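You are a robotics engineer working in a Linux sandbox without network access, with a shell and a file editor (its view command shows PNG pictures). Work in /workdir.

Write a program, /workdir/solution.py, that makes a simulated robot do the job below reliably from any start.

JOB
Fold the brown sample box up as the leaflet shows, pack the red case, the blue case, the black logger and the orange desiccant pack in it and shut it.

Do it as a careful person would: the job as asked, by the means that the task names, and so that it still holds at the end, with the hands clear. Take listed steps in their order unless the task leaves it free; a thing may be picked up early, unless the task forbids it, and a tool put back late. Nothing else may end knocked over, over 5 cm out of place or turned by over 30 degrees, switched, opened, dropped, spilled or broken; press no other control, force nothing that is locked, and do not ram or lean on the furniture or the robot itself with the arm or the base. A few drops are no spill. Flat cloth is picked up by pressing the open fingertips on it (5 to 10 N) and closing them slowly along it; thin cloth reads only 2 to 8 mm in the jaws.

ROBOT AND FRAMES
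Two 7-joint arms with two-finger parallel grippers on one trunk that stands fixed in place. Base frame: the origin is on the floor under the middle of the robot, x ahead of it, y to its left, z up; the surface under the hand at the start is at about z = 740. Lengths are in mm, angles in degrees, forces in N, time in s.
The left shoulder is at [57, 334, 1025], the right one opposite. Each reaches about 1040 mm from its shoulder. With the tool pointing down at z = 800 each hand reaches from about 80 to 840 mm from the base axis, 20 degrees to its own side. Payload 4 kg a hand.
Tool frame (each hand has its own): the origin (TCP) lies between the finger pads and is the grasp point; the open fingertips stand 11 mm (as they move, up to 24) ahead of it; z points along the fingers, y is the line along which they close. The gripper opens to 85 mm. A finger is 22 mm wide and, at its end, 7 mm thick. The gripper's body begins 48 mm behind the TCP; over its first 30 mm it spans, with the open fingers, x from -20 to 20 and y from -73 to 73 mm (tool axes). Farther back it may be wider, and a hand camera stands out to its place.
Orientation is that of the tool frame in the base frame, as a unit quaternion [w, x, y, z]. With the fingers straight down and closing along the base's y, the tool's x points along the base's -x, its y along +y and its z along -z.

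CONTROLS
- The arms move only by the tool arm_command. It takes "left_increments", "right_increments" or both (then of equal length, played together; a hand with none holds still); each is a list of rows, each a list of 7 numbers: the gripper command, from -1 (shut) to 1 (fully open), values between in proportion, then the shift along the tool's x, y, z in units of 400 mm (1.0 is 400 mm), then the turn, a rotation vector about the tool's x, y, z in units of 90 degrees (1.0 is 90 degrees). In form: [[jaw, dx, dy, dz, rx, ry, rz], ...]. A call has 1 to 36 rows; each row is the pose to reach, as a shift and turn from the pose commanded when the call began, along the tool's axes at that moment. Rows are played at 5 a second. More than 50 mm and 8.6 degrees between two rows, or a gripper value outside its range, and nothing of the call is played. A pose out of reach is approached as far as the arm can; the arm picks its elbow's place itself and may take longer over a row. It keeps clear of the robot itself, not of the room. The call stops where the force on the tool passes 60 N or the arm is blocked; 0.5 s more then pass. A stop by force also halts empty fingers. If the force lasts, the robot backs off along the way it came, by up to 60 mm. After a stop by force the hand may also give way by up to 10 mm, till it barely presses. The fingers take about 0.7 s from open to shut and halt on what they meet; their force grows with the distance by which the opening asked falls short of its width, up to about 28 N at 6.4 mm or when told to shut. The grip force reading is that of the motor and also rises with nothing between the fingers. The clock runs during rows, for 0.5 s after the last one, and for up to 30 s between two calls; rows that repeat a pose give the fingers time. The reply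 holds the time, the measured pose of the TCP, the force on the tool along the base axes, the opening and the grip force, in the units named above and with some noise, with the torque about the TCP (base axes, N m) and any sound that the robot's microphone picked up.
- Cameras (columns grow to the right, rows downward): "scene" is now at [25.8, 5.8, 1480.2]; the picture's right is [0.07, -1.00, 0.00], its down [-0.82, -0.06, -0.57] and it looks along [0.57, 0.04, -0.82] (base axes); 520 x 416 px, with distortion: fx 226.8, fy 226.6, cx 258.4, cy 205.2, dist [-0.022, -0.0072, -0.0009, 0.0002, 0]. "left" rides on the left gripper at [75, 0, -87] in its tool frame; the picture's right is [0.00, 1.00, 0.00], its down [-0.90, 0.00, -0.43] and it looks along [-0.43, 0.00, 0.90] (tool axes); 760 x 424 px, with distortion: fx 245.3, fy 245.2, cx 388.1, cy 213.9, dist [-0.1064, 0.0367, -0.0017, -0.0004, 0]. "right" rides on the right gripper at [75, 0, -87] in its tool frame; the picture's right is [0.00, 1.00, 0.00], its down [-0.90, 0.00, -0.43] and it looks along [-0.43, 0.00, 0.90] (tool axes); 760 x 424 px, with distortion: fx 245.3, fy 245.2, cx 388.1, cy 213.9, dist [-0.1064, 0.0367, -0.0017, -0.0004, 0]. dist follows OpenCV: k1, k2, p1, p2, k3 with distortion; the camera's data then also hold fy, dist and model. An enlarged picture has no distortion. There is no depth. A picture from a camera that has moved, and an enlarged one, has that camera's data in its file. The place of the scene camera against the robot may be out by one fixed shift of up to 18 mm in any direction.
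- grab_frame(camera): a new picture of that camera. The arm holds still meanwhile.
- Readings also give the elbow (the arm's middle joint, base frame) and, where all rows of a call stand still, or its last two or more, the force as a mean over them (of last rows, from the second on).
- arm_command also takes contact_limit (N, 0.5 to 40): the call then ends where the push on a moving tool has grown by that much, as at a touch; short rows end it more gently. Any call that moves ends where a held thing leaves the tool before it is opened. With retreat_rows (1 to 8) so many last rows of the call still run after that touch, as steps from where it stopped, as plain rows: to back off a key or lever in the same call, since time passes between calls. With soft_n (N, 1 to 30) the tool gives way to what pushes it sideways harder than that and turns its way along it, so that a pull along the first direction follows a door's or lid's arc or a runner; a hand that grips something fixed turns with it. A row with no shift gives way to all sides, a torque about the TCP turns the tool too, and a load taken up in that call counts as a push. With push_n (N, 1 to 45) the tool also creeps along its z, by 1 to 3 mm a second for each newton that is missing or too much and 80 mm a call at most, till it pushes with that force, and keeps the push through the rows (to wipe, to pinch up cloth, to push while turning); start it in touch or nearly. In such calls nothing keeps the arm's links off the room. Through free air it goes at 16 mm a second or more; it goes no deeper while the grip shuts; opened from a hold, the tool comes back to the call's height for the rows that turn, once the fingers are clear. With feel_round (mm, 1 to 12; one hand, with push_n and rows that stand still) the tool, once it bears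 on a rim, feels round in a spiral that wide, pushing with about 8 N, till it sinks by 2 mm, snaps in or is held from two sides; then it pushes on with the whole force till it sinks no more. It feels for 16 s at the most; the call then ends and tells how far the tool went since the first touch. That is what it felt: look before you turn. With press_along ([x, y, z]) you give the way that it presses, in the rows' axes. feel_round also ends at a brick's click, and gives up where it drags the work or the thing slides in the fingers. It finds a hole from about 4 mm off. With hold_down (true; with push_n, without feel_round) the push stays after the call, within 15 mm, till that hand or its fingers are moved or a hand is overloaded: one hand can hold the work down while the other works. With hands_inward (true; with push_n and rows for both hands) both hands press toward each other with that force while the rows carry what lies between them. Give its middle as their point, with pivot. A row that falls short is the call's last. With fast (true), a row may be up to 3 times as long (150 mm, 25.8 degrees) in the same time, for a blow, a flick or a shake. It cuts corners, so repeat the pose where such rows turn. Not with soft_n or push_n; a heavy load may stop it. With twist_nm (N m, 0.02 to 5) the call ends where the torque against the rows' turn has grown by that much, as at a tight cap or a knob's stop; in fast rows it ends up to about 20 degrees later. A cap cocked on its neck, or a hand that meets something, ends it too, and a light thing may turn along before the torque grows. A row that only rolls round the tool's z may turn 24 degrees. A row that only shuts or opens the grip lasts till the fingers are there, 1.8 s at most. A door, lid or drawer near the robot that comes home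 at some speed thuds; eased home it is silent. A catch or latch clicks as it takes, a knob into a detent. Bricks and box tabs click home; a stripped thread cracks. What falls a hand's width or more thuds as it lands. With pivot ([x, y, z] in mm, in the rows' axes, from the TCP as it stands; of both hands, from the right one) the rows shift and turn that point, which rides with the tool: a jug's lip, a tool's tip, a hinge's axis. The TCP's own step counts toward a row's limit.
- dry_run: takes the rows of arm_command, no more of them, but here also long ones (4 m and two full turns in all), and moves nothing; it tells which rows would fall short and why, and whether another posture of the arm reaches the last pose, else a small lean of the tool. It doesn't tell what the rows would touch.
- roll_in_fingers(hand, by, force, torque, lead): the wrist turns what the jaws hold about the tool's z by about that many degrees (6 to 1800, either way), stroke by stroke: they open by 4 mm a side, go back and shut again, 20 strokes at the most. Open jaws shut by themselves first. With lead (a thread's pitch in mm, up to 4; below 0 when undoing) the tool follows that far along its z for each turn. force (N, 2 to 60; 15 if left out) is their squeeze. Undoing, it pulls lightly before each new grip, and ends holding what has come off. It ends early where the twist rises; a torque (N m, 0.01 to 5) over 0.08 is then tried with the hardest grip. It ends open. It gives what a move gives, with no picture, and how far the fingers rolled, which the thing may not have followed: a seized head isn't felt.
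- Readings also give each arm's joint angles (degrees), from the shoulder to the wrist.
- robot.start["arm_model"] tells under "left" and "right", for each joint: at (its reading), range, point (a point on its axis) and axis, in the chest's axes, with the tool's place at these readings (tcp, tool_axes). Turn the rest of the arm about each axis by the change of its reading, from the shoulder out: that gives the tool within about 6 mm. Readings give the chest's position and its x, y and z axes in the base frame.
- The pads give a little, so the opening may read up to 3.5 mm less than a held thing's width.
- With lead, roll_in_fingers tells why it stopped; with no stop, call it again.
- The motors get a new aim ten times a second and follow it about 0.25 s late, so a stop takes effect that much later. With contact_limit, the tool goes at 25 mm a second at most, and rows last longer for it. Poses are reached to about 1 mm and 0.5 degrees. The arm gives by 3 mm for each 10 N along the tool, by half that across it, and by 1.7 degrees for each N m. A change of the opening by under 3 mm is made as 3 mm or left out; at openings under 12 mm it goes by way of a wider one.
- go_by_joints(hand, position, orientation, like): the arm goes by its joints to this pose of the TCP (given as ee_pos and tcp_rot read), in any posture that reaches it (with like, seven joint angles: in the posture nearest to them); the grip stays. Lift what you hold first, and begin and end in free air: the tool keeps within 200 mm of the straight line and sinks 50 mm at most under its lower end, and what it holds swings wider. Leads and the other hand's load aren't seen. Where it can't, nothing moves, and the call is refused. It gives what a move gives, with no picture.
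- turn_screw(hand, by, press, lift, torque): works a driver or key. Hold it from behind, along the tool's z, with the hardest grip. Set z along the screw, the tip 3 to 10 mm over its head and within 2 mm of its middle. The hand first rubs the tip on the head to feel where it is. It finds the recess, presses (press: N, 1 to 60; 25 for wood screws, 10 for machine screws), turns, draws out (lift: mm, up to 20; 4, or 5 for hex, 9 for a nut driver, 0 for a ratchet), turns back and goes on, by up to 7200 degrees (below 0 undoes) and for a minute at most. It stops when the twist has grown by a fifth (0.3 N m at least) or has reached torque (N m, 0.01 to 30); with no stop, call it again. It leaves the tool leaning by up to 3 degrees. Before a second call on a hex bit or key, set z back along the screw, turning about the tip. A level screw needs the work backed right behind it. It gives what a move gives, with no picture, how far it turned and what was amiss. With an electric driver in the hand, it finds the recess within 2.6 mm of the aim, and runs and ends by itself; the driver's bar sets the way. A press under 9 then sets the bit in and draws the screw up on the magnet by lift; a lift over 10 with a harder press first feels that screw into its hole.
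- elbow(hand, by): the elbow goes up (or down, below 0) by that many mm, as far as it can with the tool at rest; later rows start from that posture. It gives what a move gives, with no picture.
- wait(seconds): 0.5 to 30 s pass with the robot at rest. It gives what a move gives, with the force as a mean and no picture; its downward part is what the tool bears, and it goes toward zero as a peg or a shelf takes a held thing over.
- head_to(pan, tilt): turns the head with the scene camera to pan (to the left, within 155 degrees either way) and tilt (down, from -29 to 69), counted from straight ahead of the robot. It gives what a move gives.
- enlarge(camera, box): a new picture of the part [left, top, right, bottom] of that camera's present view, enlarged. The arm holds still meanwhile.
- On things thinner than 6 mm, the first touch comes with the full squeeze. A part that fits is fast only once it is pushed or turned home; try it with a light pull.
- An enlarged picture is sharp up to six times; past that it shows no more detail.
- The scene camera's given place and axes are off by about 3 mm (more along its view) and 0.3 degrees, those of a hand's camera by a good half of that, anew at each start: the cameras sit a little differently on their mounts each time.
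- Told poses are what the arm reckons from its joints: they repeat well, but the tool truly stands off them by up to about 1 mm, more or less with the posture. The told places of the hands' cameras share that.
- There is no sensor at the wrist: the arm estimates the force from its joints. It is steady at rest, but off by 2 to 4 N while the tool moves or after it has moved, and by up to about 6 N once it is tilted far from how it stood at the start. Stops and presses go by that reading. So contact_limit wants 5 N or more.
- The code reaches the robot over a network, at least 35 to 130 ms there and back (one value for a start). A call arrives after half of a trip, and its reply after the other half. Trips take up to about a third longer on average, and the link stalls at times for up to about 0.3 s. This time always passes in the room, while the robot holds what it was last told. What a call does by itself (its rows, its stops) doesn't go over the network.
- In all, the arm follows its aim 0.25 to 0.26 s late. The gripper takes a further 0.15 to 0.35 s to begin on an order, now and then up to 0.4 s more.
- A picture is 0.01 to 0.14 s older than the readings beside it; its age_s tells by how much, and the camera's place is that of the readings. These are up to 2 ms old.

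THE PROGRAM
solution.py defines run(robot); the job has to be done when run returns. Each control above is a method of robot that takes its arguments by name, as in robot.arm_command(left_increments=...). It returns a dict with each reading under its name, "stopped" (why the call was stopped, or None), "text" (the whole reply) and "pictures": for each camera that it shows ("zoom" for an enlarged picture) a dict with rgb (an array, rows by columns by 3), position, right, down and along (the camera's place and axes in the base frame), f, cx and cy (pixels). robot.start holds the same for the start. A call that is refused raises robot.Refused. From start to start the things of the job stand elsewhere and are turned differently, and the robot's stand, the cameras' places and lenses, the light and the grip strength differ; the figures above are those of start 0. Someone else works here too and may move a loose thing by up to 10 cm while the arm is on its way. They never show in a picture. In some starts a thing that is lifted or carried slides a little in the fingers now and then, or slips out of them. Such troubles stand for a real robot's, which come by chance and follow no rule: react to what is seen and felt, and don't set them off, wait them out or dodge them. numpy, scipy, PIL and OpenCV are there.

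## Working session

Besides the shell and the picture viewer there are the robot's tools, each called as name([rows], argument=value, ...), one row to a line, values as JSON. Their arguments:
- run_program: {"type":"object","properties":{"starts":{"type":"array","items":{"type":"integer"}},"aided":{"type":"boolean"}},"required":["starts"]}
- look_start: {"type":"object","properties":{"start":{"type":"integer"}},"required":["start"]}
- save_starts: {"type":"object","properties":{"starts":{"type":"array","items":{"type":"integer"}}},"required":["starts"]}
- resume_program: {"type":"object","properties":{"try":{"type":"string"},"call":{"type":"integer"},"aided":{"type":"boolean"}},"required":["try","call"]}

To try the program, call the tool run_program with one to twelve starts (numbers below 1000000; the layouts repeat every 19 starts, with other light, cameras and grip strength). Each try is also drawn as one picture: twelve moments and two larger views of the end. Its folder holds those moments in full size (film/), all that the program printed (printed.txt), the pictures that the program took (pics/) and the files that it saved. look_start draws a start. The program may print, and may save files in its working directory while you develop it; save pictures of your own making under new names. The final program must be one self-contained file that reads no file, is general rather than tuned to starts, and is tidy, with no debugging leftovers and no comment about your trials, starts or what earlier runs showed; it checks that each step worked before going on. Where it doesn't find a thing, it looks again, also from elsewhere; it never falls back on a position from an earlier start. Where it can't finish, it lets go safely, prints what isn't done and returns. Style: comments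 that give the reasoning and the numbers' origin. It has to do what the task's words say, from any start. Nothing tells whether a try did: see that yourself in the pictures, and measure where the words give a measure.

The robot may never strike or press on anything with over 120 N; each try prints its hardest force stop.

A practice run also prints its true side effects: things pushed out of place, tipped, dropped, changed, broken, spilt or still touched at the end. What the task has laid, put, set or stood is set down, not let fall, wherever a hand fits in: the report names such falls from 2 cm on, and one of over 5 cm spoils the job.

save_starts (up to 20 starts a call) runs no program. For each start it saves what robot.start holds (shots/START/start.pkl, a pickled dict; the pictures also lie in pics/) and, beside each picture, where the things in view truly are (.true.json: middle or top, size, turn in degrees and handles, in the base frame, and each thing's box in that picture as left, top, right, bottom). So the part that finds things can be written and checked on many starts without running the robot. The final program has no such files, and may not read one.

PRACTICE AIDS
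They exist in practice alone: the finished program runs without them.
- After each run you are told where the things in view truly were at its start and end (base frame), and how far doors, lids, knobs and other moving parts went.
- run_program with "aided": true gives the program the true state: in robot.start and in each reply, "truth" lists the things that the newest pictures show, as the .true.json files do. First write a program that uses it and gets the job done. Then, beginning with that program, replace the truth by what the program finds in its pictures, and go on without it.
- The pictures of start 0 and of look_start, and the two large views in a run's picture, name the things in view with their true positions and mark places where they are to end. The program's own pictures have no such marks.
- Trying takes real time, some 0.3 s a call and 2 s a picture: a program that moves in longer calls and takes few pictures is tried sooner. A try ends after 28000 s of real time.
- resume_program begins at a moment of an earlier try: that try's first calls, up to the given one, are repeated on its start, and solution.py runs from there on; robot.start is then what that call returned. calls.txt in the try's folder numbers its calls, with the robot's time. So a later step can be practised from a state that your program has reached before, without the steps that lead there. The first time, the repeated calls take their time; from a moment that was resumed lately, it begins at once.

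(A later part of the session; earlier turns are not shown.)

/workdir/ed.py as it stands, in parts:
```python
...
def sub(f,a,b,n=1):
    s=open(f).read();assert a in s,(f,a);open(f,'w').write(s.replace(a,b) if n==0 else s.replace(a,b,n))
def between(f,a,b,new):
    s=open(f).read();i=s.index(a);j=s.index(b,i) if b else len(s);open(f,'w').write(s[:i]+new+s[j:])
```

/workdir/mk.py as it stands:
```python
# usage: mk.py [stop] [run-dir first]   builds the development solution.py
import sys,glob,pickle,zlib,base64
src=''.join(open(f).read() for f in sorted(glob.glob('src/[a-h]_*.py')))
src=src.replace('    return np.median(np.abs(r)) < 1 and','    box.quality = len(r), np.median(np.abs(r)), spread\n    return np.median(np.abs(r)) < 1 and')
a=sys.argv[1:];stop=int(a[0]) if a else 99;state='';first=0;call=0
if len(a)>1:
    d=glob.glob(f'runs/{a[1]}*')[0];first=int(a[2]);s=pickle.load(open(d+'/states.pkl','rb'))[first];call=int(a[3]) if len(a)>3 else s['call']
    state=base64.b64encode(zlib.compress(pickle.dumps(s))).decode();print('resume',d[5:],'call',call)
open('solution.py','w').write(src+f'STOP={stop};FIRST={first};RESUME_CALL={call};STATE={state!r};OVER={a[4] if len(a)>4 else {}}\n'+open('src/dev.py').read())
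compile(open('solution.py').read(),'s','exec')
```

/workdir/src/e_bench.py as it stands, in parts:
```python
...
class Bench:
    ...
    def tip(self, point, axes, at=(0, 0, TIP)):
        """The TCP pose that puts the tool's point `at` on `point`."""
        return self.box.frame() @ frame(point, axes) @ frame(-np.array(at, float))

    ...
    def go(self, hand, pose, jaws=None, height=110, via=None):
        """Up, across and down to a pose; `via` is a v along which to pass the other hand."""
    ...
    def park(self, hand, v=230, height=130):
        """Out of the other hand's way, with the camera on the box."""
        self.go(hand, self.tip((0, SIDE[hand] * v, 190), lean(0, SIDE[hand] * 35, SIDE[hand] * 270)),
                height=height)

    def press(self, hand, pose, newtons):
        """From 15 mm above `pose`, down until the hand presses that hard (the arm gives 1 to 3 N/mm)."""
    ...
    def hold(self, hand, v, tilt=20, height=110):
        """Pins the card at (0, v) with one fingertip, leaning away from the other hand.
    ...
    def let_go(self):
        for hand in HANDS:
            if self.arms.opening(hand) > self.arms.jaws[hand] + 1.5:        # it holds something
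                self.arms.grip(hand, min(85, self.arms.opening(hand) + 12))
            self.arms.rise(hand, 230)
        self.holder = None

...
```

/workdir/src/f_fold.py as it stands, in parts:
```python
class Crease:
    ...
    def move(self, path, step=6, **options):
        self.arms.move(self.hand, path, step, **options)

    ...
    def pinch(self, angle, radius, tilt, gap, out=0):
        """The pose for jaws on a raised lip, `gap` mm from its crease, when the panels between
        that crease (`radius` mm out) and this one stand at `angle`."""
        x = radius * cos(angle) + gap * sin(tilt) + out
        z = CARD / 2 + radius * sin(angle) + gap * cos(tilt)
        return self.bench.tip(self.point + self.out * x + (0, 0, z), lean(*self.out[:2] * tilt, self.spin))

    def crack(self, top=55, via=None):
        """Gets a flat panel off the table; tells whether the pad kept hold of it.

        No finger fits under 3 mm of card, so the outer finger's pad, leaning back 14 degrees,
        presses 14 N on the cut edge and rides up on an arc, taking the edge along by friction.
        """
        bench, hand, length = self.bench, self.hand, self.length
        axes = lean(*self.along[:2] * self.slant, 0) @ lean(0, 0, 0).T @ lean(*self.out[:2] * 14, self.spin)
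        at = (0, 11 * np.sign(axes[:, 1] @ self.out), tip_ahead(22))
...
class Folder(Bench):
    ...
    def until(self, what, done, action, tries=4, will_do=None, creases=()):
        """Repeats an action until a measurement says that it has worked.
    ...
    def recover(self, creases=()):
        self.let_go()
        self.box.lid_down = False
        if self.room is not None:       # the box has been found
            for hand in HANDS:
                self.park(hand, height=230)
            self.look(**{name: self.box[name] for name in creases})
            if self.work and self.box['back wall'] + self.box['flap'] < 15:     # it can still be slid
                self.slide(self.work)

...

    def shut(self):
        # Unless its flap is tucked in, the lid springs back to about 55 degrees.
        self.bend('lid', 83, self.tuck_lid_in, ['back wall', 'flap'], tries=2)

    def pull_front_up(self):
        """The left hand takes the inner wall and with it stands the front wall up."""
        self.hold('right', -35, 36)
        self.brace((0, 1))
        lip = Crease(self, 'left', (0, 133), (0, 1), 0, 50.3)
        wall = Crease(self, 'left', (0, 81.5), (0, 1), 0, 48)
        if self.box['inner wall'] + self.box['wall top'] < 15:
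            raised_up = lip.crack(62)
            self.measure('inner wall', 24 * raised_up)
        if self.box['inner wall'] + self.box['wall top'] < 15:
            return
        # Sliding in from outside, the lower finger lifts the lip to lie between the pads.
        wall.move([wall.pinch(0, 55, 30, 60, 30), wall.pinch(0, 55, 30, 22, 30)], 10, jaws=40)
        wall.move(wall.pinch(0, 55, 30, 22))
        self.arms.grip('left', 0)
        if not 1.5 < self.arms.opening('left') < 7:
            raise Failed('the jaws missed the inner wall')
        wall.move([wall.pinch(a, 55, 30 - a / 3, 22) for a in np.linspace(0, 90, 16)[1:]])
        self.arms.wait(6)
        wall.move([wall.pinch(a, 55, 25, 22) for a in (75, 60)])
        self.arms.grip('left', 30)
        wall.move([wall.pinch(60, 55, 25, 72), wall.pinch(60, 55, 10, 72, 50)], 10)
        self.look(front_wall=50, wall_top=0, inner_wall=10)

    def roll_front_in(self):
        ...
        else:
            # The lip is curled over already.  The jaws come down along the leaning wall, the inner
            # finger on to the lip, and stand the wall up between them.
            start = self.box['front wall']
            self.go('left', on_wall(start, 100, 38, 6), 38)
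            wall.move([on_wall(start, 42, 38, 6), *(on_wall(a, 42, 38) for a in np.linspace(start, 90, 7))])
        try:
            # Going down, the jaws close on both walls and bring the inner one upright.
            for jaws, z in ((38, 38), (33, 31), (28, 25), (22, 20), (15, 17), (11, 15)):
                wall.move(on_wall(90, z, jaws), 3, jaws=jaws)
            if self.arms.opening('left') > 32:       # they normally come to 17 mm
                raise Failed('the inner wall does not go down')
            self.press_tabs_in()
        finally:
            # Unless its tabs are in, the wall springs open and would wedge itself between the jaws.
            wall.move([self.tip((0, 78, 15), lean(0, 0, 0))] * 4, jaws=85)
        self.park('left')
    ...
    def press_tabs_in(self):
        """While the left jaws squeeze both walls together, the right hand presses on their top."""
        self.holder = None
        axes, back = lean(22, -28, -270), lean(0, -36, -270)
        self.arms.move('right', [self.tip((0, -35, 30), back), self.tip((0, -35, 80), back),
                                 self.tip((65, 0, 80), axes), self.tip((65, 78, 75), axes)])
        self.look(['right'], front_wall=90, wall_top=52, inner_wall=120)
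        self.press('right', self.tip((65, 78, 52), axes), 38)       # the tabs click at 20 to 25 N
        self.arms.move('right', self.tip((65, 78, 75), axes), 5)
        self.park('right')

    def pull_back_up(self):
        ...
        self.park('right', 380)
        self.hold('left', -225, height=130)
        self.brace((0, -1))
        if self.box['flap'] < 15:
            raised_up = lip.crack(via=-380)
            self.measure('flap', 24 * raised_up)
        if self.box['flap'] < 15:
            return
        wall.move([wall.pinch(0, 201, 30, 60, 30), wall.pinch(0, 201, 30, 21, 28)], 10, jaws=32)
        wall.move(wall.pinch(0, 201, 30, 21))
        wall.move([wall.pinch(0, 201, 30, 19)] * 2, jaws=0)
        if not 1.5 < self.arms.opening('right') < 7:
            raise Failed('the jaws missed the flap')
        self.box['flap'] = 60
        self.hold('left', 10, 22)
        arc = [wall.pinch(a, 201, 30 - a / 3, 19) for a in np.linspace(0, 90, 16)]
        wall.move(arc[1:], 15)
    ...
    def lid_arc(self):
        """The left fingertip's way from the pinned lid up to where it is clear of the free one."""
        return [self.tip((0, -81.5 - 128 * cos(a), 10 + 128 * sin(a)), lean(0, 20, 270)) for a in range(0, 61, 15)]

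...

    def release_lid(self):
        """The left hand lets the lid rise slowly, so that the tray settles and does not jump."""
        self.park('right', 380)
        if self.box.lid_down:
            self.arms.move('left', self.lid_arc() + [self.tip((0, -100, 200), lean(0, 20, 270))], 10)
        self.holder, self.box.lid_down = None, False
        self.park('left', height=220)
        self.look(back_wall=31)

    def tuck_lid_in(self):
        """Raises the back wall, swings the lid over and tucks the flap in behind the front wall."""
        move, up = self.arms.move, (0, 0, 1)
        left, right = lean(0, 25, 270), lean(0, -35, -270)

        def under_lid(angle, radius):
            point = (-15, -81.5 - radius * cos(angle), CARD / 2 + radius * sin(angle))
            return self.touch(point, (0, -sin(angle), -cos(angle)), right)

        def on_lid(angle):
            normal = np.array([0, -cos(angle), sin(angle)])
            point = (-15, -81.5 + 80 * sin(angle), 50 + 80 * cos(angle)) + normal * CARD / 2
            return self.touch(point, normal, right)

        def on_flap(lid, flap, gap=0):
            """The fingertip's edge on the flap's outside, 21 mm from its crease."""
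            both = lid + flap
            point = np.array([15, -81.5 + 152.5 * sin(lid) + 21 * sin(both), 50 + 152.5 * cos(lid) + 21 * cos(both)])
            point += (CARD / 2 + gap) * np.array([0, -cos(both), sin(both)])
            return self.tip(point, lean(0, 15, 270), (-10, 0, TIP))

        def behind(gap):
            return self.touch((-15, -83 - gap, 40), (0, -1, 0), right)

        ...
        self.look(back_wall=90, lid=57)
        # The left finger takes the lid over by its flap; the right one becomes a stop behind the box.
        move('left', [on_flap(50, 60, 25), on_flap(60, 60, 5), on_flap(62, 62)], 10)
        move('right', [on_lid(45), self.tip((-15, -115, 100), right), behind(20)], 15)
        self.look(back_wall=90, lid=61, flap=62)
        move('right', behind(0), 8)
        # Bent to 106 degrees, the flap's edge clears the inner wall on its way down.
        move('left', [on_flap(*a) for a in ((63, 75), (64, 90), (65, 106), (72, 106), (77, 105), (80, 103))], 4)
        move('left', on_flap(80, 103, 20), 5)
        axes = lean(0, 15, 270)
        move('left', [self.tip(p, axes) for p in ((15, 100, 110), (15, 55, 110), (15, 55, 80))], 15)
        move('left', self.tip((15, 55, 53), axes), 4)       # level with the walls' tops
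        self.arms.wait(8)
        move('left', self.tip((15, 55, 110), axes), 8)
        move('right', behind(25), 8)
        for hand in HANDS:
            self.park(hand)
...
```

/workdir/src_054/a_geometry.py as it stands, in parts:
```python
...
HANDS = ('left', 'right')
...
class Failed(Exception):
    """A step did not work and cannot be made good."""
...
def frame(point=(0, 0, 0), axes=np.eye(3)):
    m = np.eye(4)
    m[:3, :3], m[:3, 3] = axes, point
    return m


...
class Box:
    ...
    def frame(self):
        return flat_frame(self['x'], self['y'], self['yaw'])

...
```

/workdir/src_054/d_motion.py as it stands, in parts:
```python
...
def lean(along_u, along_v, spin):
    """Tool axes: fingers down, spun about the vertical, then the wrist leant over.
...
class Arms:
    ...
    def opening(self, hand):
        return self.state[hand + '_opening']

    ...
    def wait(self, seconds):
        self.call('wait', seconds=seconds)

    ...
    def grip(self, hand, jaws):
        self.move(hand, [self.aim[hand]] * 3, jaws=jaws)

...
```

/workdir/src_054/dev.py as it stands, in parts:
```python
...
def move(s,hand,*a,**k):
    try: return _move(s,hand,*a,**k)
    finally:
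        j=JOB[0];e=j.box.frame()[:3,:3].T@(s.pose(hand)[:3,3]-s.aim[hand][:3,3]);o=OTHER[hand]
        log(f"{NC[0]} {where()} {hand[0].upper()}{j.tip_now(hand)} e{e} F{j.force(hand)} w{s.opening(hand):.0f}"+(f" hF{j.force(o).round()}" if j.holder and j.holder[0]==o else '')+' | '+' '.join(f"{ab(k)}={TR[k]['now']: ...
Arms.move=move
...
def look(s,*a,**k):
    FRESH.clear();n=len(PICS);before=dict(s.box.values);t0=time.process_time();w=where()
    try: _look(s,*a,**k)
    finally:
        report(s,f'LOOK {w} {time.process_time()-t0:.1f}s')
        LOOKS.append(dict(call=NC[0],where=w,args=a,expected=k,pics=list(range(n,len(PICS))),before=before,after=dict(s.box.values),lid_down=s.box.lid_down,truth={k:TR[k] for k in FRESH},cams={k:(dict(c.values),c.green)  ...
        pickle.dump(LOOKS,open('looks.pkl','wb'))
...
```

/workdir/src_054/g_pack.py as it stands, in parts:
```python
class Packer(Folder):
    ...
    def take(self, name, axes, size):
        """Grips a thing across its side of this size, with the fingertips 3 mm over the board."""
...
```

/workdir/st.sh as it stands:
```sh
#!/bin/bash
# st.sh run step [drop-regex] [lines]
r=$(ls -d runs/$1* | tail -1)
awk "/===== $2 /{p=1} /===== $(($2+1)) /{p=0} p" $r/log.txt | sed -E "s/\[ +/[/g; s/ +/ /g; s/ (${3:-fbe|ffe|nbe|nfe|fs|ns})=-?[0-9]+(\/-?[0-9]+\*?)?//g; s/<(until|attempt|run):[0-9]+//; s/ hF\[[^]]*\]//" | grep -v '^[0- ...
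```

```bash
cd /workdir; sed -E 's/\[ +/[/g; s/ +/ /g' runs/059_start192/log.txt | sed -n '10,42p' | cut -c1-220
```

```text
83 go:790<crack:975 L[-136.8 -3.3 16.5] e[0.5 1.1 0.4] F[1.4 -1.1 -0.2] w22 hF[5. 1. 26.] | 
84 settle:626<go:793 L[-137.2 -4. 15.9] e[0.1 0.4 -0.2] F[2.1 -0.7 -0.2] w22 hF[5. 1. 25.] | 
85 crack:977<fold:1086 L[-136.8 -4.1 6.5] e[-0.5 0.3 3.7] F[1. 0. 7.6] w22 hF[5. 1. 25.] | 
86 crack:981<fold:1086 L[-129.4 -5. 6.5] e[-2.9 -0.6 1.6] F[-3. -1.3 4.2] w22 hF[5. 1. 25.] | 
87 crack:981<fold:1086 L[-128.8 -5.2 6.3] e[-7.7 -0.8 1. ] F[-9.3 -1.3 3.8] w23 hF[5. 1. 25.] | 
88 crack:981<fold:1086 L[-128.6 -5.2 6.2] e[-9.6 -0.8 0.4] F[-11.7 -0.5 4.6] w23 hF[5. 1. 25.] | 
89 crack:992<fold:1086 L[-128.4 -5.2 6.3] e[-10.1 -0.8 -2.7] F[-11.1 -2.1 -0.5] w23 hF[5. 1. 25.] | 
 J [74.8, 43.0, 14.1, 108.5, -21.4, 11.2, -136.6] [141.1, 53.1, 1331.1] [2.1, 39.6, -8.3, 119.1, -40.6, 22.4, -61.1] [328.0, -324.8, 1349.0] [5.1, 1.4, 25.0]
90 crack:992<fold:1086 L[-127.8 -5. 10.4] e[-10. -0.7 -2.2] F[-10.5 -2.1 -2.4] w23 hF[5. 2. 24.] | ns=5
 J [75.0, 42.5, 14.5, 108.4, -21.4, 11.8, -136.5] [139.3, 54.9, 1333.9] [2.1, 39.6, -8.3, 119.1, -40.7, 22.3, -61.1] [328.1, -326.2, 1348.9] [5.5, 1.5, 24.5]
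91 crack:992<fold:1086 L[-126.7 -4.6 13.4] e[-9.8 -0.3 -2.8] F[-10.9 -1.7 -3.5] w24 hF[6. 2. 25.] | ns=8
 J [75.0, 42.2, 14.7, 108.3, -21.3, 12.4, -136.4] [139.0, 56.9, 1334.8] [2.1, 39.6, -8.3, 119.1, -40.7, 22.3, -61.0] [328.1, -326.2, 1348.9] [5.9, 1.6, 24.6]
92 crack:992<fold:1086 L[-126. -4.5 16.5] e[-10.3 -0.2 -3.1] F[-10.2 -2. -3.5] w24 hF[6. 2. 24.] | ns=12
 J [75.1, 41.9, 15.0, 108.1, -21.2, 12.9, -136.4] [138.1, 59.0, 1337.1] [2.1, 39.6, -8.3, 119.0, -40.7, 22.2, -61.0] [328.1, -326.2, 1348.9] [6.2, 1.7, 24.5]
93 crack:992<fold:1086 L[-124.9 -4.5 19.2] e[-10.7 -0.2 -3.7] F[-10.2 -0.8 -3.7] w24 hF[6. 2. 24.] | ns=16
 J [75.2, 41.6, 15.4, 107.9, -21.1, 13.6, -136.4] [137.1, 60.0, 1337.9] [2.1, 39.6, -8.3, 119.0, -40.7, 22.2, -61.0] [328.1, -326.2, 1348.9] [6.5, 1.7, 24.2]
94 crack:992<fold:1086 L[-123.1 -4.5 23.2] e[-10.7 -0.2 -2.8] F[-10.8 -0.4 -3. ] w24 hF[7. 2. 24.] | ns=21
 J [75.1, 41.1, 15.5, 107.8, -21.0, 14.1, -136.2] [137.0, 63.2, 1340.8] [2.1, 39.6, -8.4, 119.0, -40.7, 22.2, -61.0] [328.1, -326.2, 1348.9] [6.6, 1.7, 24.4]
95 crack:992<fold:1086 L[-121.5 -4. 26.6] e[-11.1 0.2 -2.3] F[-11.7 0.4 -1.7] w24 hF[7. 2. 24.] | ns=25
 J [75.1, 40.8, 15.9, 107.3, -20.9, 15.0, -136.2] [137.0, 64.2, 1342.0] [2.1, 39.7, -8.4, 119.0, -40.7, 22.2, -61.0] [328.1, -326.2, 1348.9] [6.9, 1.6, 24.2]
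96 crack:992<fold:1086 L[-118.8 -4.2 31. ] e[-10.8 0.1 -0.7] F[-11.3 -0.1 0.7] w24 hF[7. 2. 24.] | ns=31
 J [74.8, 40.4, 16.0, 107.1, -20.7, 15.6, -136.0] [137.1, 66.9, 1343.9] [2.1, 39.7, -8.4, 119.0, -40.7, 22.2, -61.0] [328.1, -326.2, 1348.9] [7.1, 1.7, 24.1]
97 crack:992<fold:1086 L[-116.2 -4.4 34.2] e[-10.9 -0.2 0.1] F[-12.5 1.5 2.8] w24 hF[7. 2. 24.] | ns=36
 J [74.6, 40.1, 16.2, 106.8, -20.6, 16.3, -135.8] [138.2, 69.0, 1346.0] [2.1, 39.7, -8.4, 119.0, -40.7, 22.1, -60.9] [328.1, -326.2, 1348.9] [7.2, 1.5, 24.1]
98 crack:992<fold:1086 L[-113.9 -4.3 37.3] e[-11.4 -0.1 1. ] F[-13. 2.3 4.8] w24 hF[7. 2. 24.] | ns=41
 J [74.3, 39.9, 16.2, 106.4, -20.5, 16.9, -135.6] [139.1, 70.0, 1346.9] [2.1, 39.7, -8.4, 119.0, -40.7, 22.1, -60.9] [328.1, -326.2, 1348.9] [7.4, 1.5, 23.9]
100 crack:997<fold:1086 L[-143.3 -4.4 50. ] e[0. -0. -0.3] F[4.1 0.7 -1.5] w22 hF[7. 1. 24.] | ns=20
103 LOOK measure:1074<fold:1087 0.5s at [445.7 -150.7 -1.1] ERR[1.7 -0.7 -0.1] n180 r0.30 ns=20/20
104 lift:1003<fold:1089 L[-160.8 -5. 47.2] e[0.1 0.3 -0.1] F[5. -1. -1.8] w0 hF[7. 1. 24.] | ns=20
105 lift:1004<fold:1089 L[-97.2 -5.7 39.5] e[-2.7 -0.5 -0.8] F[-2.7 1.6 -0.9] w0 hF[7. 1. 25.] | ns=99
106 overfold:1017<fold:1090 L[-66.7 43.7 28.6] e[-3.4 -1.1 4.5] F[-5.5 0.9 9.4] w0 hF[7. 1. 24.] | nbe=-10 nfe=-10 ns=140
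107 overfold:1019<fold:1090 L[-63.8 43.8 24.7] e[0.7 -0.9 10.6] F[-3.2 2.9 18.1] w0 hF[7. 1. 24.] | nbe=-30 nfe=-30 ns=148
109 overfold:1021<fold:1090 L[-129.5 44.8 67.5] e[-1.1 0. 0.2] F[1.5 -0.3 -2.2] w0 hF[7. 1. 25.] | nbe=-36 nfe=-36 ns=84
```

```bash
cd /workdir; cp -r src src_057; python3 - <<'EOF'
from ed import *
sub('dev.py','w{s.opening(hand):.0f}"','w{s.opening(hand):.0f}/{s.opening(o):.0f}"')
f='f_fold.py'
sub(f,"(15, 17), (11, 15)):","(15, 17), (7, 15)):")
sub(f,"""        self.press('right', self.tip((65, 78, 52), axes), 38)       # the tabs click at 20 to 25 N
""","""        self.press('right', self.tip((65, 78, 52), axes), 44)       # the tabs click at 20 to 35 N
        self.arms.grip('left', 24)          # rid of the pads' friction, they go right home
""")
# sliding on to a raised lip
sub(f,'''    def crack(self, top=55, via=None):''','''    def take(self, radius, jaws, gap):
        """Grips a lip that stands 15 to 35 degrees up from a flat panel.

        Sliding in from outside, 3 mm over the table, the lower finger lifts it to lie between the pads.
        """
        low = 6 + .28 * jaws
        self.move([self.pinch(0, radius, 30, 60, 30), self.pinch(0, radius, 30, low, 34)], 10, jaws=jaws)
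        self.move([self.pinch(0, radius, 30, low, 14), self.pinch(0, radius, 30, gap + 2)])
        self.move([self.pinch(0, radius, 30, gap)] * 3, jaws=0)
        self.check_grip()

    def check_grip(self):
        if not 1.5 < self.arms.opening(self.hand) < 7:
            raise Failed('the jaws do not have the card')

    def crack(self, top=55, via=None):''')
between(f,"        # Sliding in from outside, the lower finger lifts the lip to lie between the pads.\n        wall","        wall.move([wall.pinch(a, 55, 30 - a / 3, 22)","        wall.take(55, 40, 22)\n")
between(f,"        wall.move([wall.pinch(0, 201, 30, 60, 30)","        arc = [","""        wall.take(201, 32, 19)
        self.box['flap'] = 60
        self.hold('left', 10, 22)
        wall.check_grip()
""")
# letting the lid up
between(f,"    def release_lid(self):","    def tuck_lid_in(self):",'''    def level_tray(self):
        """Lid and tray nearly balance, so the tray may stay tipped up with nothing holding the lid.

        A fingertip sweeps through where its front wall would then be, 50 mm over a level one.
        """
        if self.box.lid_down:
            self.go('left', self.tip((0, -20, 100), lean(0, 20, 270)), 0)
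            self.arms.move('left', self.tip((0, 70, 100), lean(0, 20, 270)), 8)
        self.holder, self.box.lid_down = None, False

    def release_lid(self):
        """The left hand lets the lid rise slowly, so that the tray settles and does not jump."""
        self.park('right', 380)
        if self.box.lid_down:
            self.arms.move('left', self.lid_arc(), 10)
        self.level_tray()
        self.park('left')
        self.look(back_wall=31)

''')
sub(f,"""        self.let_go()
        self.box.lid_down = False
        if self.room is not None:       # the box has been found
            for hand in HANDS:
                self.park(hand, height=230)
""","""        self.let_go()
        if self.room is not None:       # the box has been found
            self.park('right', height=230)
            self.level_tray()
            self.park('left', height=230)
""")
# shutting
between(f,"    def shut(self):","    def pull_front_up(self):",'''    def is_shut(self):
        return self.box['back wall'] > 78 and self.box['lid'] > 83

    def shut(self):
        self.until('shutting the lid', self.is_shut, self.tuck_lid_in, 3, creases=['back wall', 'lid', 'flap'])

''')
between(f,"        move('left', on_flap(80, 103, 20), 5)",None,'''        # Let go now, the lid might ride up again.  So the left finger, still at the flap, pins the
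        # box by its front wall, which frees the right one to come on top of the lid.
        move('left', frame((0, 0, -6)) @ on_flap(80, 103), 3)
        move('right', [behind(15), self.tip((-15, -105, 85), right), on_lid(62)], 15)
        move('right', [on_lid(70), on_lid(79)], 5)
        move('left', [on_flap(80, 103), on_flap(80, 103, 20), frame((0, 0, 50)) @ on_flap(80, 103, 30)], 6)
        move('right', [on_lid(85), on_lid(91)], 3)
        self.arms.wait(8)
        move('right', on_lid(70), 5)
        for hand in HANDS:
            self.park(hand)
        self.look(back_wall=88, lid=92, flap=85)
        if not self.is_shut():
            self.look(back_wall=50, lid=40, flap=58)        # where it springs back to
''')
EOF
python3 mk.py 11 057_start198 10
```

```text
resume 057_start198 call 187
```

resume_program(try="057_start198", call=187, aided=true)

```text
start 198: the program ran to its end; ended at 415 s after 27 calls; force stops 0; side effects: none; picture: runs/060_start198/film.png
truly, at the start (base frame, mm): brown sample box middle [491.0, -186.0, 741.0], turned -177.0 degrees; red case middle [558.0, 140.0, 755.0], turned -67.0 degrees; brown sample box inside top [491.0, -188.0, 743.0], turned -177.0 degrees; blue case middle [626.0, 164.0, 755.0], turned -74.0 degrees; black logger middle [693.0, 189.0, 754.0], turned -68.0 degrees; orange desiccant pack middle [761.0, 213.0, 755.0], turned -72.0 degrees; brown sample box left side middle [606.0, -180.0, 741.0], turned to 0.0 degrees (shut 90.0, open 0.0); brown sample box front wall middle [485.0, -81.0, 741.0], turned to -0.0 degrees (shut 90.0, open 0.0); brown sample box back wall middle [496.0, -292.0, 741.0], turned to -0.0 degrees (shut 90.0, open 0.0); brown sample box wall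 top middle [483.0, -53.0, 741.0], turned to -0.0 degrees (shut 90.0, open 0.0); brown sample box left front ear middle [600.0, -73.0, 741.0], turned to -0.0 degrees (shut 90.0, open 0.0); brown sample box right side middle [375.0, -193.0, 741.0], turned to 0.0 degrees (shut 90.0, open 0.0); brown sample box left back ear middle [612.0, -285.0, 741.0], turned to 0.0 degrees (shut 90.0, open 0.0); brown sample box inner wall middle [482.0, -26.0, 741.0], turned to -0.0 degrees (shut 90.0, open 0.0); brown sample box right front ear middle [369.0, -85.0, 741.0], turned to -0.0 degrees (shut 90.0, open 0.0); brown sample box right back ear middle [381.0, -298.0, 741.0], turned to 0.0 degrees (shut 90.0, open 0.0)
truly, at the end (base frame, mm): brown sample box middle [431.0, -170.0, 742.0], turned 179.0 degrees; red case middle [558.0, 140.0, 755.0], turned -67.0 degrees; brown sample box inside top [431.0, -172.0, 743.0], turned 179.0 degrees; blue case middle [626.0, 164.0, 755.0], turned -74.0 degrees; black logger middle [693.0, 189.0, 754.0], turned -68.0 degrees; orange desiccant pack middle [761.0, 213.0, 755.0], turned -72.0 degrees; brown sample box lid middle [428.0, -377.0, 741.0], turned to 0.1 degrees (shut 90.0, open 0.0); brown sample box lid flap middle [427.0, -473.0, 742.0], turned to 0.0 degrees (shut 90.0, open 0.0); brown sample box wall top middle [432.0, -92.0, 789.0], turned to 93.4 degrees (shut 90.0, open 0.0); brown sample box right lid wing middle [323.0, -378.0, 742.0], turned to 0.0 degrees (shut 90.0, open 0.0); brown sample box left lid wing middle [534.0, -381.0, 742.0], turned to 0.0 degrees (shut 90.0, open 0.0); brown sample box front wall middle [432.0, -89.0, 766.0], turned to 89.4 degrees (shut 90.0, open 0.0); brown sample box inner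 wall middle [432.0, -96.0, 765.0], turned to 85.7 degrees (shut 90.0, open 0.0); brown sample box back wall middle [430.0, -276.0, 742.0], turned to -0.1 degrees (shut 90.0, open 0.0); brown sample box right front ear middle [370.0, -91.0, 766.0], turned to 89.6 degrees (shut 90.0, open 0.0); brown sample box right back ear middle [365.0, -250.0, 766.0], turned to 85.1 degrees (shut 90.0, open 0.0)
truly, parts that move: brown sample box left side turns from 90 (shut) to 0 (open) degrees: 0 at the start, 0 to 146.6 on the way, 89.8 at the end; brown sample box front wall turns from 90 (shut) to 0 (open) degrees: -0 at the start, -0.2 to 90.6 on the way, 89.4 at the end; brown sample box back wall turns from 90 (shut) to 0 (open) degrees: -0 at the start, -1.5 to 1.2 on the way, -0.1 at the end; brown sample box wall top turns from 90 (shut) to 0 (open) degrees: -0 at the start, -3.3 to 95 on the way, 93.4 at the end; brown sample box left front ear turns from 90 (shut) to 0 (open) degrees: -0 at the start, -27.9 to 144.3 on the way, 89.6 at the end; brown sample box right side turns from 90 (shut) to 0 (open) degrees: 0 at the start, 0 to 152 on the way, 89.8 at the end; brown sample box left back ear turns from 90 (shut) to 0 (open) degrees: 0 at the start, -27.9 to 146.8 on the way, 87 at the end; brown sample box inner wall turns from 90 (shut) to 0 (open) degrees: -0 at the start, -0 to 125 on the way, 85.7 at the end
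finished 214
```

```bash
cd /workdir; ./st.sh 060 10 '' 8,24; python3 mk.py 99 057_start194 18
```

```text
194 roll_front_in:1196 L[0.1 69.4 28. ] e[0. -2.8 7.9] F[-2.1 -0.7 11.7] w27/0 | fw=90 iw=121 wt=19
195 roll_front_in:1196 L[0.1 71.7 25.8] e[-0.1 -4. 8.5] F[0.5 -3.2 11.4] w23/0 | fw=90 iw=123 wt=26
196 roll_front_in:1196 L[0.1 74.5 22.6] e[-0. -5.3 7.4] F[0.7 -5.4 9. ] w17/0 | fw=90 iw=125 wt=38
197 press_tabs_in:1210<roll_front_in:1199 R[65.8 77.1 75.7] e[0.7 -0.9 0.7] F[0. -0.3 -0.3] w0/10 | fw=90 iw=121 wt=57
199 LOOK press_tabs_in:1212<roll_front_in:1199 0.5s at [429.8 -170.9 -0.6] ERR[-1.2 0.1 0.4] n191 r0.34 fw=93/90 wt=53/58 iw=120/120
200 press:802<press_tabs_in:1213 R[65. 77.6 67.1] e[0. -0.4 0.1] F[-0. 1.3 0.9] w0/10 | fw=90 iw=120 wt=59
201 press:806<press_tabs_in:1213 R[65.7 78.3 54.6] e[0.7 0.1 12.2] F[-3.9 -1.5 22.5] w0/9 | fw=90 iw=113 wt=67
 ! 202 ['heard: click, click']
202 press:806<press_tabs_in:1213 R[65.9 78.7 52.3] e[1. 0.3 22.4] F[-7.9 -4.6 41. ] w0/10 | fw=90 iw=94 wt=87
203 press:806<press_tabs_in:1213 R[66.4 78.6 51.6] e[1.5 0.2 23.7] F[-8.6 -4.2 45.5] w0/10 | fw=90 iw=89 wt=91
204 press_tabs_in:1214<roll_front_in:1199 L[-0.1 79.3 15.8] e[0. 0.3 0.6] F[-0.5 0.7 0.8] w24/0 | fw=90 iw=86 wt=95
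205 press_tabs_in:1215<roll_front_in:1199 R[64.6 78. 74.7] e[-0.5 0. -0.3] F[-0.1 1.2 0.1] w0/24 | fw=89 iw=86 wt=93
206 go:784<park:797 R[65.3 77.4 111. ] e[0.2 -0.6 0.5] F[0.2 1.3 -1. ] w0/24 | fw=89 iw=86 wt=93
207 go:790<park:797 R[-0.5 -230.5 190.3] e[-0.6 -0.4 0.3] F[-0.5 1.8 -0.1] w0/24 | fw=89 iw=86 wt=93
208 roll_front_in:1202 L[0. 77.9 15.5] e[-0.1 -0.1 0.5] F[0.1 0.6 1.2] w85/0 | fw=89 iw=86 wt=93
209 go:784<park:797 L[0.1 79. 106. ] e[0. 1. 0.] F[0.3 0.5 0.7] w85/0 | fw=89 iw=86 wt=93
211 go:790<park:797 L[0.2 230.8 189.1] e[0.2 0.8 -0.9] F[0.1 0.1 -1.3] w85/0 | fw=89 iw=86 wt=93
resume 057_start194 call 451
```

resume_program(try="057_start194", call=451, aided=true)

```text
start 194: the program ran to its end; ended at 926 s after 37 calls; force stops 0; side effects: none; picture: runs/061_start194/film.png
truly, at the start (base frame, mm): brown sample box middle [470.0, -160.0, 741.0], turned -156.0 degrees; red case middle [733.0, 135.0, 755.0], turned 82.0 degrees; brown sample box inside top [470.0, -162.0, 743.0], turned -156.0 degrees; blue case middle [662.0, 148.0, 755.0], turned 75.0 degrees; black logger middle [592.0, 162.0, 754.0], turned 81.0 degrees; orange desiccant pack middle [521.0, 176.0, 755.0], turned 77.0 degrees; manifold y valve middle [632.0, 429.0, 785.0], turned 90.0 degrees; goods board middle [627.0, 155.0, 743.0], turned 79.0 degrees; brown sample box front wall middle [427.0, -64.0, 741.0], turned to -0.0 degrees (shut 90.0, open 0.0); brown sample box right side middle [364.0, -207.0, 741.0], turned to 0.0 degrees (shut 90.0, open 0.0); brown sample box wall top middle [416.0, -39.0, 741.0], turned to -0.0 degrees (shut 90.0, open 0.0); brown sample box right front ear middle [321.0, -109.0, 741.0], turned to -0.0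 degrees (shut 90.0, open 0.0); brown sample box inner wall middle [405.0, -14.0, 741.0], turned to 0.0 degrees (shut 90.0, open 0.0); brown sample box back wall middle [513.0, -257.0, 741.0], turned to -0.0 degrees (shut 90.0, open 0.0); brown sample box left side middle [575.0, -113.0, 741.0], turned to 0.0 degrees (shut 90.0, open 0.0); manifold y valve middle [632.0, 501.0, 785.0], turned 90.0 degrees
truly, at the end (base frame, mm): brown sample box middle [427.0, -136.0, 741.0], turned 179.0 degrees; brown sample box wall top middle [428.0, -58.0, 790.0], turned to 78.4 degrees (shut 90.0, open 0.0); brown sample box back wall middle [426.0, -219.0, 766.0], turned to 87.4 degrees (shut 90.0, open 0.0); brown sample box front wall middle [428.0, -55.0, 766.0], turned to 89.5 degrees (shut 90.0, open 0.0); brown sample box inner wall middle [428.0, -62.0, 767.0], turned to 100.5 degrees (shut 90.0, open 0.0); brown sample box lid flap middle [428.0, -66.0, 768.0], turned to 86.4 degrees (shut 90.0, open 0.0); brown sample box right back ear middle [362.0, -214.0, 766.0], turned to 89.6 degrees (shut 90.0, open 0.0); brown sample box right front ear middle [365.0, -57.0, 766.0], turned to 89.6 degrees (shut 90.0, open 0.0); brown sample box lid middle [427.0, -144.0, 789.0], turned to 93.3 degrees (shut 90.0, open 0.0); goods board middle [627.0, 155.0, 743.0], turned 79.0 degrees; brown sample box left lid wing middle [512.0, -142.0, 770.0], turned to 95.3 degrees (shut 90.0, open 0.0); brown sample box right lid wing middle [342.0, -140.0, 770.0], turned to 95.4 degrees (shut 90.0, open 0.0); brown sample box left side middle [519.0, -137.0, 766.0], turned to 89.3 degrees (shut 90.0, open 0.0); brown sample box right side middle [335.0, -136.0, 766.0], turned to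 89.3 degrees (shut 90.0, open 0.0); manifold y valve middle [632.0, 429.0, 785.0], turned 90.0 degrees
truly, parts that move: brown sample box front wall turns from 90 (shut) to 0 (open) degrees: -0 at the start, -0.2 to 90.7 on the way, 89.5 at the end; brown sample box right side turns from 90 (shut) to 0 (open) degrees: 0 at the start, 0 to 152.6 on the way, 89.3 at the end; brown sample box wall top turns from 90 (shut) to 0 (open) degrees: -0 at the start, -3.3 to 80.8 on the way, 78.4 at the end; brown sample box right front ear turns from 90 (shut) to 0 (open) degrees: -0 at the start, -51.5 to 143.9 on the way, 89.6 at the end; brown sample box inner wall turns from 90 (shut) to 0 (open) degrees: 0 at the start, 0 to 124.7 on the way, 100.5 at the end; brown sample box back wall turns from 90 (shut) to 0 (open) degrees: -0 at the start, -1 to 90.5 on the way, 87.4 at the end; brown sample box left side turns from 90 (shut) to 0 (open) degrees: 0 at the start, 0 to 146.6 on the way, 89.3 at the end; brown sample box left front ear turns from 90 (shut) to 0 (open) degrees: -0 at the start, -27.9 to 146.3 on the way, 89.6 at the end
finished 488
```

```bash
cd /workdir; ./st.sh 061 18 'fbe|ffe|nbe|nfe|fs|ns|iw|wt|nw|fw' 14,40
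```

```text
471 LOOK tuck_lid_in:1352 0.8s at [426.6 -133.1 0.4] ERR[0.6 -0.1 0.4] n316 r0.33 bw=90/90 lid=62/61 flap=55/65*
472 tuck_lid_in:1353 R[-14.8 -91.8 39.5] e[0.1 -0.5 -0.5] F[1.9 -2.3 -0.2] w0/0 | bw=90 flap=65 lid=61
473 tuck_lid_in:1355 L[16.7 79.6 52.4] e[1.6 0.9 -0.4] F[3.2 1.5 2. ] w0/0 | bw=90 flap=103 lid=79
474 tuck_lid_in:1358 L[16.7 79.7 51.1] e[1.6 1. 4.3] F[0.2 3.8 10.6] w0/0 | bw=90 flap=103 lid=80
 MOVED 475 red case [466.0, -108.0, 752.0] 0.0 -> [467.0, -112.0, 752.0] -1.0 0
 MOVED 475 blue case [465.0, -170.0, 752.0] 0.0 -> [465.0, -173.0, 752.0] 0.0 0
 MOVED 475 black logger [387.0, -107.0, 751.0] 0.0 -> [388.0, -110.0, 751.0] -1.0 0
 MOVED 475 orange pack [387.0, -165.0, 752.0] -1.0 -> [387.0, -168.0, 752.0] -1.0 0
475 tuck_lid_in:1359 R[-15.3 -11.2 89.3] e[-0.4 1. -0.6] F[2. -0.8 0.2] w0/0 | bw=86 flap=92 lid=83
476 tuck_lid_in:1360 R[-14.9 -3.8 70.9] e[-0.1 0.2 0.1] F[1.5 -0.3 0.4] w0/0 | bw=86 flap=92 lid=83
477 tuck_lid_in:1361 L[16.1 108.4 101.6] e[1. -0.3 0.3] F[2.7 -2.8 0.8] w0/0 | bw=86 flap=92 lid=83
478 tuck_lid_in:1362 R[-14.7 -1.3 57. ] e[0.2 0.1 1.1] F[0.9 -0. 2.8] w0/0 | bw=87 flap=87 lid=93
480 tuck_lid_in:1364 R[-15.1 -7. 80.9] e[-0.3 0.7 -0.4] F[0.5 -0.5 -0.1] w0/0 | bw=87 flap=86 lid=93
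481 go:784<park:797 L[15.6 108.3 106.5] e[0.5 -0.4 -0.3] F[2.7 -2.4 1.2] w0/0 | bw=87 flap=86 lid=93
482 go:790<park:797 L[0.5 229.7 190.2] e[0.3 -0.3 0.1] F[0.7 -2.3 1.7] w0/0 | bw=87 flap=86 lid=93
483 go:784<park:797 R[-14.9 -7.5 109.9] e[-0.1 0.2 -0.4] F[1.6 -0.6 0. ] w0/0 | bw=87 flap=86 lid=93
484 go:790<park:797 R[-1.9 -229.4 189.7] e[-2. 0.6 -0.4] F[1.5 0.4 0.6] w0/0 | bw=87 flap=86 lid=93
488 LOOK tuck_lid_in:1367 0.8s at [427.6 -137.2 -0.5] ERR[0.6 -1.2 0.5] n434 r0.31 bw=88/87 lid=89/93 flap=84/86
488 DONE at [427.6 -137.2 -0.5] ERR[0.6 -1.2 0.5] n434 r0.31 bw=88/87 lid=89/93 flap=84/86
PRINT 488 finished 488
```

```bash
cd /workdir; wc -l src/*.py; cat mk.py; cat src/h_run.py
```

```text
  155 src/a_geometry.py
  216 src/b_vision.py
  108 src/c_goods.py
  167 src/d_motion.py
  102 src/dev.py
  278 src/e_bench.py
  444 src/f_fold.py
  238 src/g_pack.py
   26 src/h_run.py
 1734 total
# usage: mk.py [stop] [run-dir first]   builds the development solution.py
import sys,glob,pickle,zlib,base64
src=''.join(open(f).read() for f in sorted(glob.glob('src/[a-h]_*.py')))
src=src.replace('    return np.median(np.abs(r)) < 1 and','    box.quality = len(r), np.median(np.abs(r)), spread\n    return np.median(np.abs(r)) < 1 and')
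a=sys.argv[1:];stop=int(a[0]) if a else 99;state='';first=0;call=0
if len(a)>1:
    d=glob.glob(f'runs/{a[1]}*')[0];first=int(a[2]);s=pickle.load(open(d+'/states.pkl','rb'))[first];call=int(a[3]) if len(a)>3 else s['call']
    state=base64.b64encode(zlib.compress(pickle.dumps(s))).decode();print('resume',d[5:],'call',call)
open('solution.py','w').write(src+f'STOP={stop};FIRST={first};RESUME_CALL={call};STATE={state!r};OVER={a[4] if len(a)>4 else {}}\n'+open('src/dev.py').read())
compile(open('solution.py').read(),'s','exec')
def attempt(job, name, method, *arguments):
    """Does one step, a second time if need be; tells whether it is done."""
    for again in (False, True):
        try:
            if again:
                job.recover()
            method(*arguments)
            return True
        except Failed as trouble:
            print(f'Could not {name}: {trouble}.')
    return False


def run(robot):
    job = Packer(robot)
    todo = steps(job)
    while todo and attempt(job, *todo[0]):
        todo.pop(0)
    if not todo:
        print('The box is folded, packed and shut.')
        return
    try:
        job.let_go()
    except Failed as trouble:
        print(f'Could not lift the hands clear: {trouble}.')
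    print('Not done: ' + '; '.join(name for name, *_ in todo) + '.')
```

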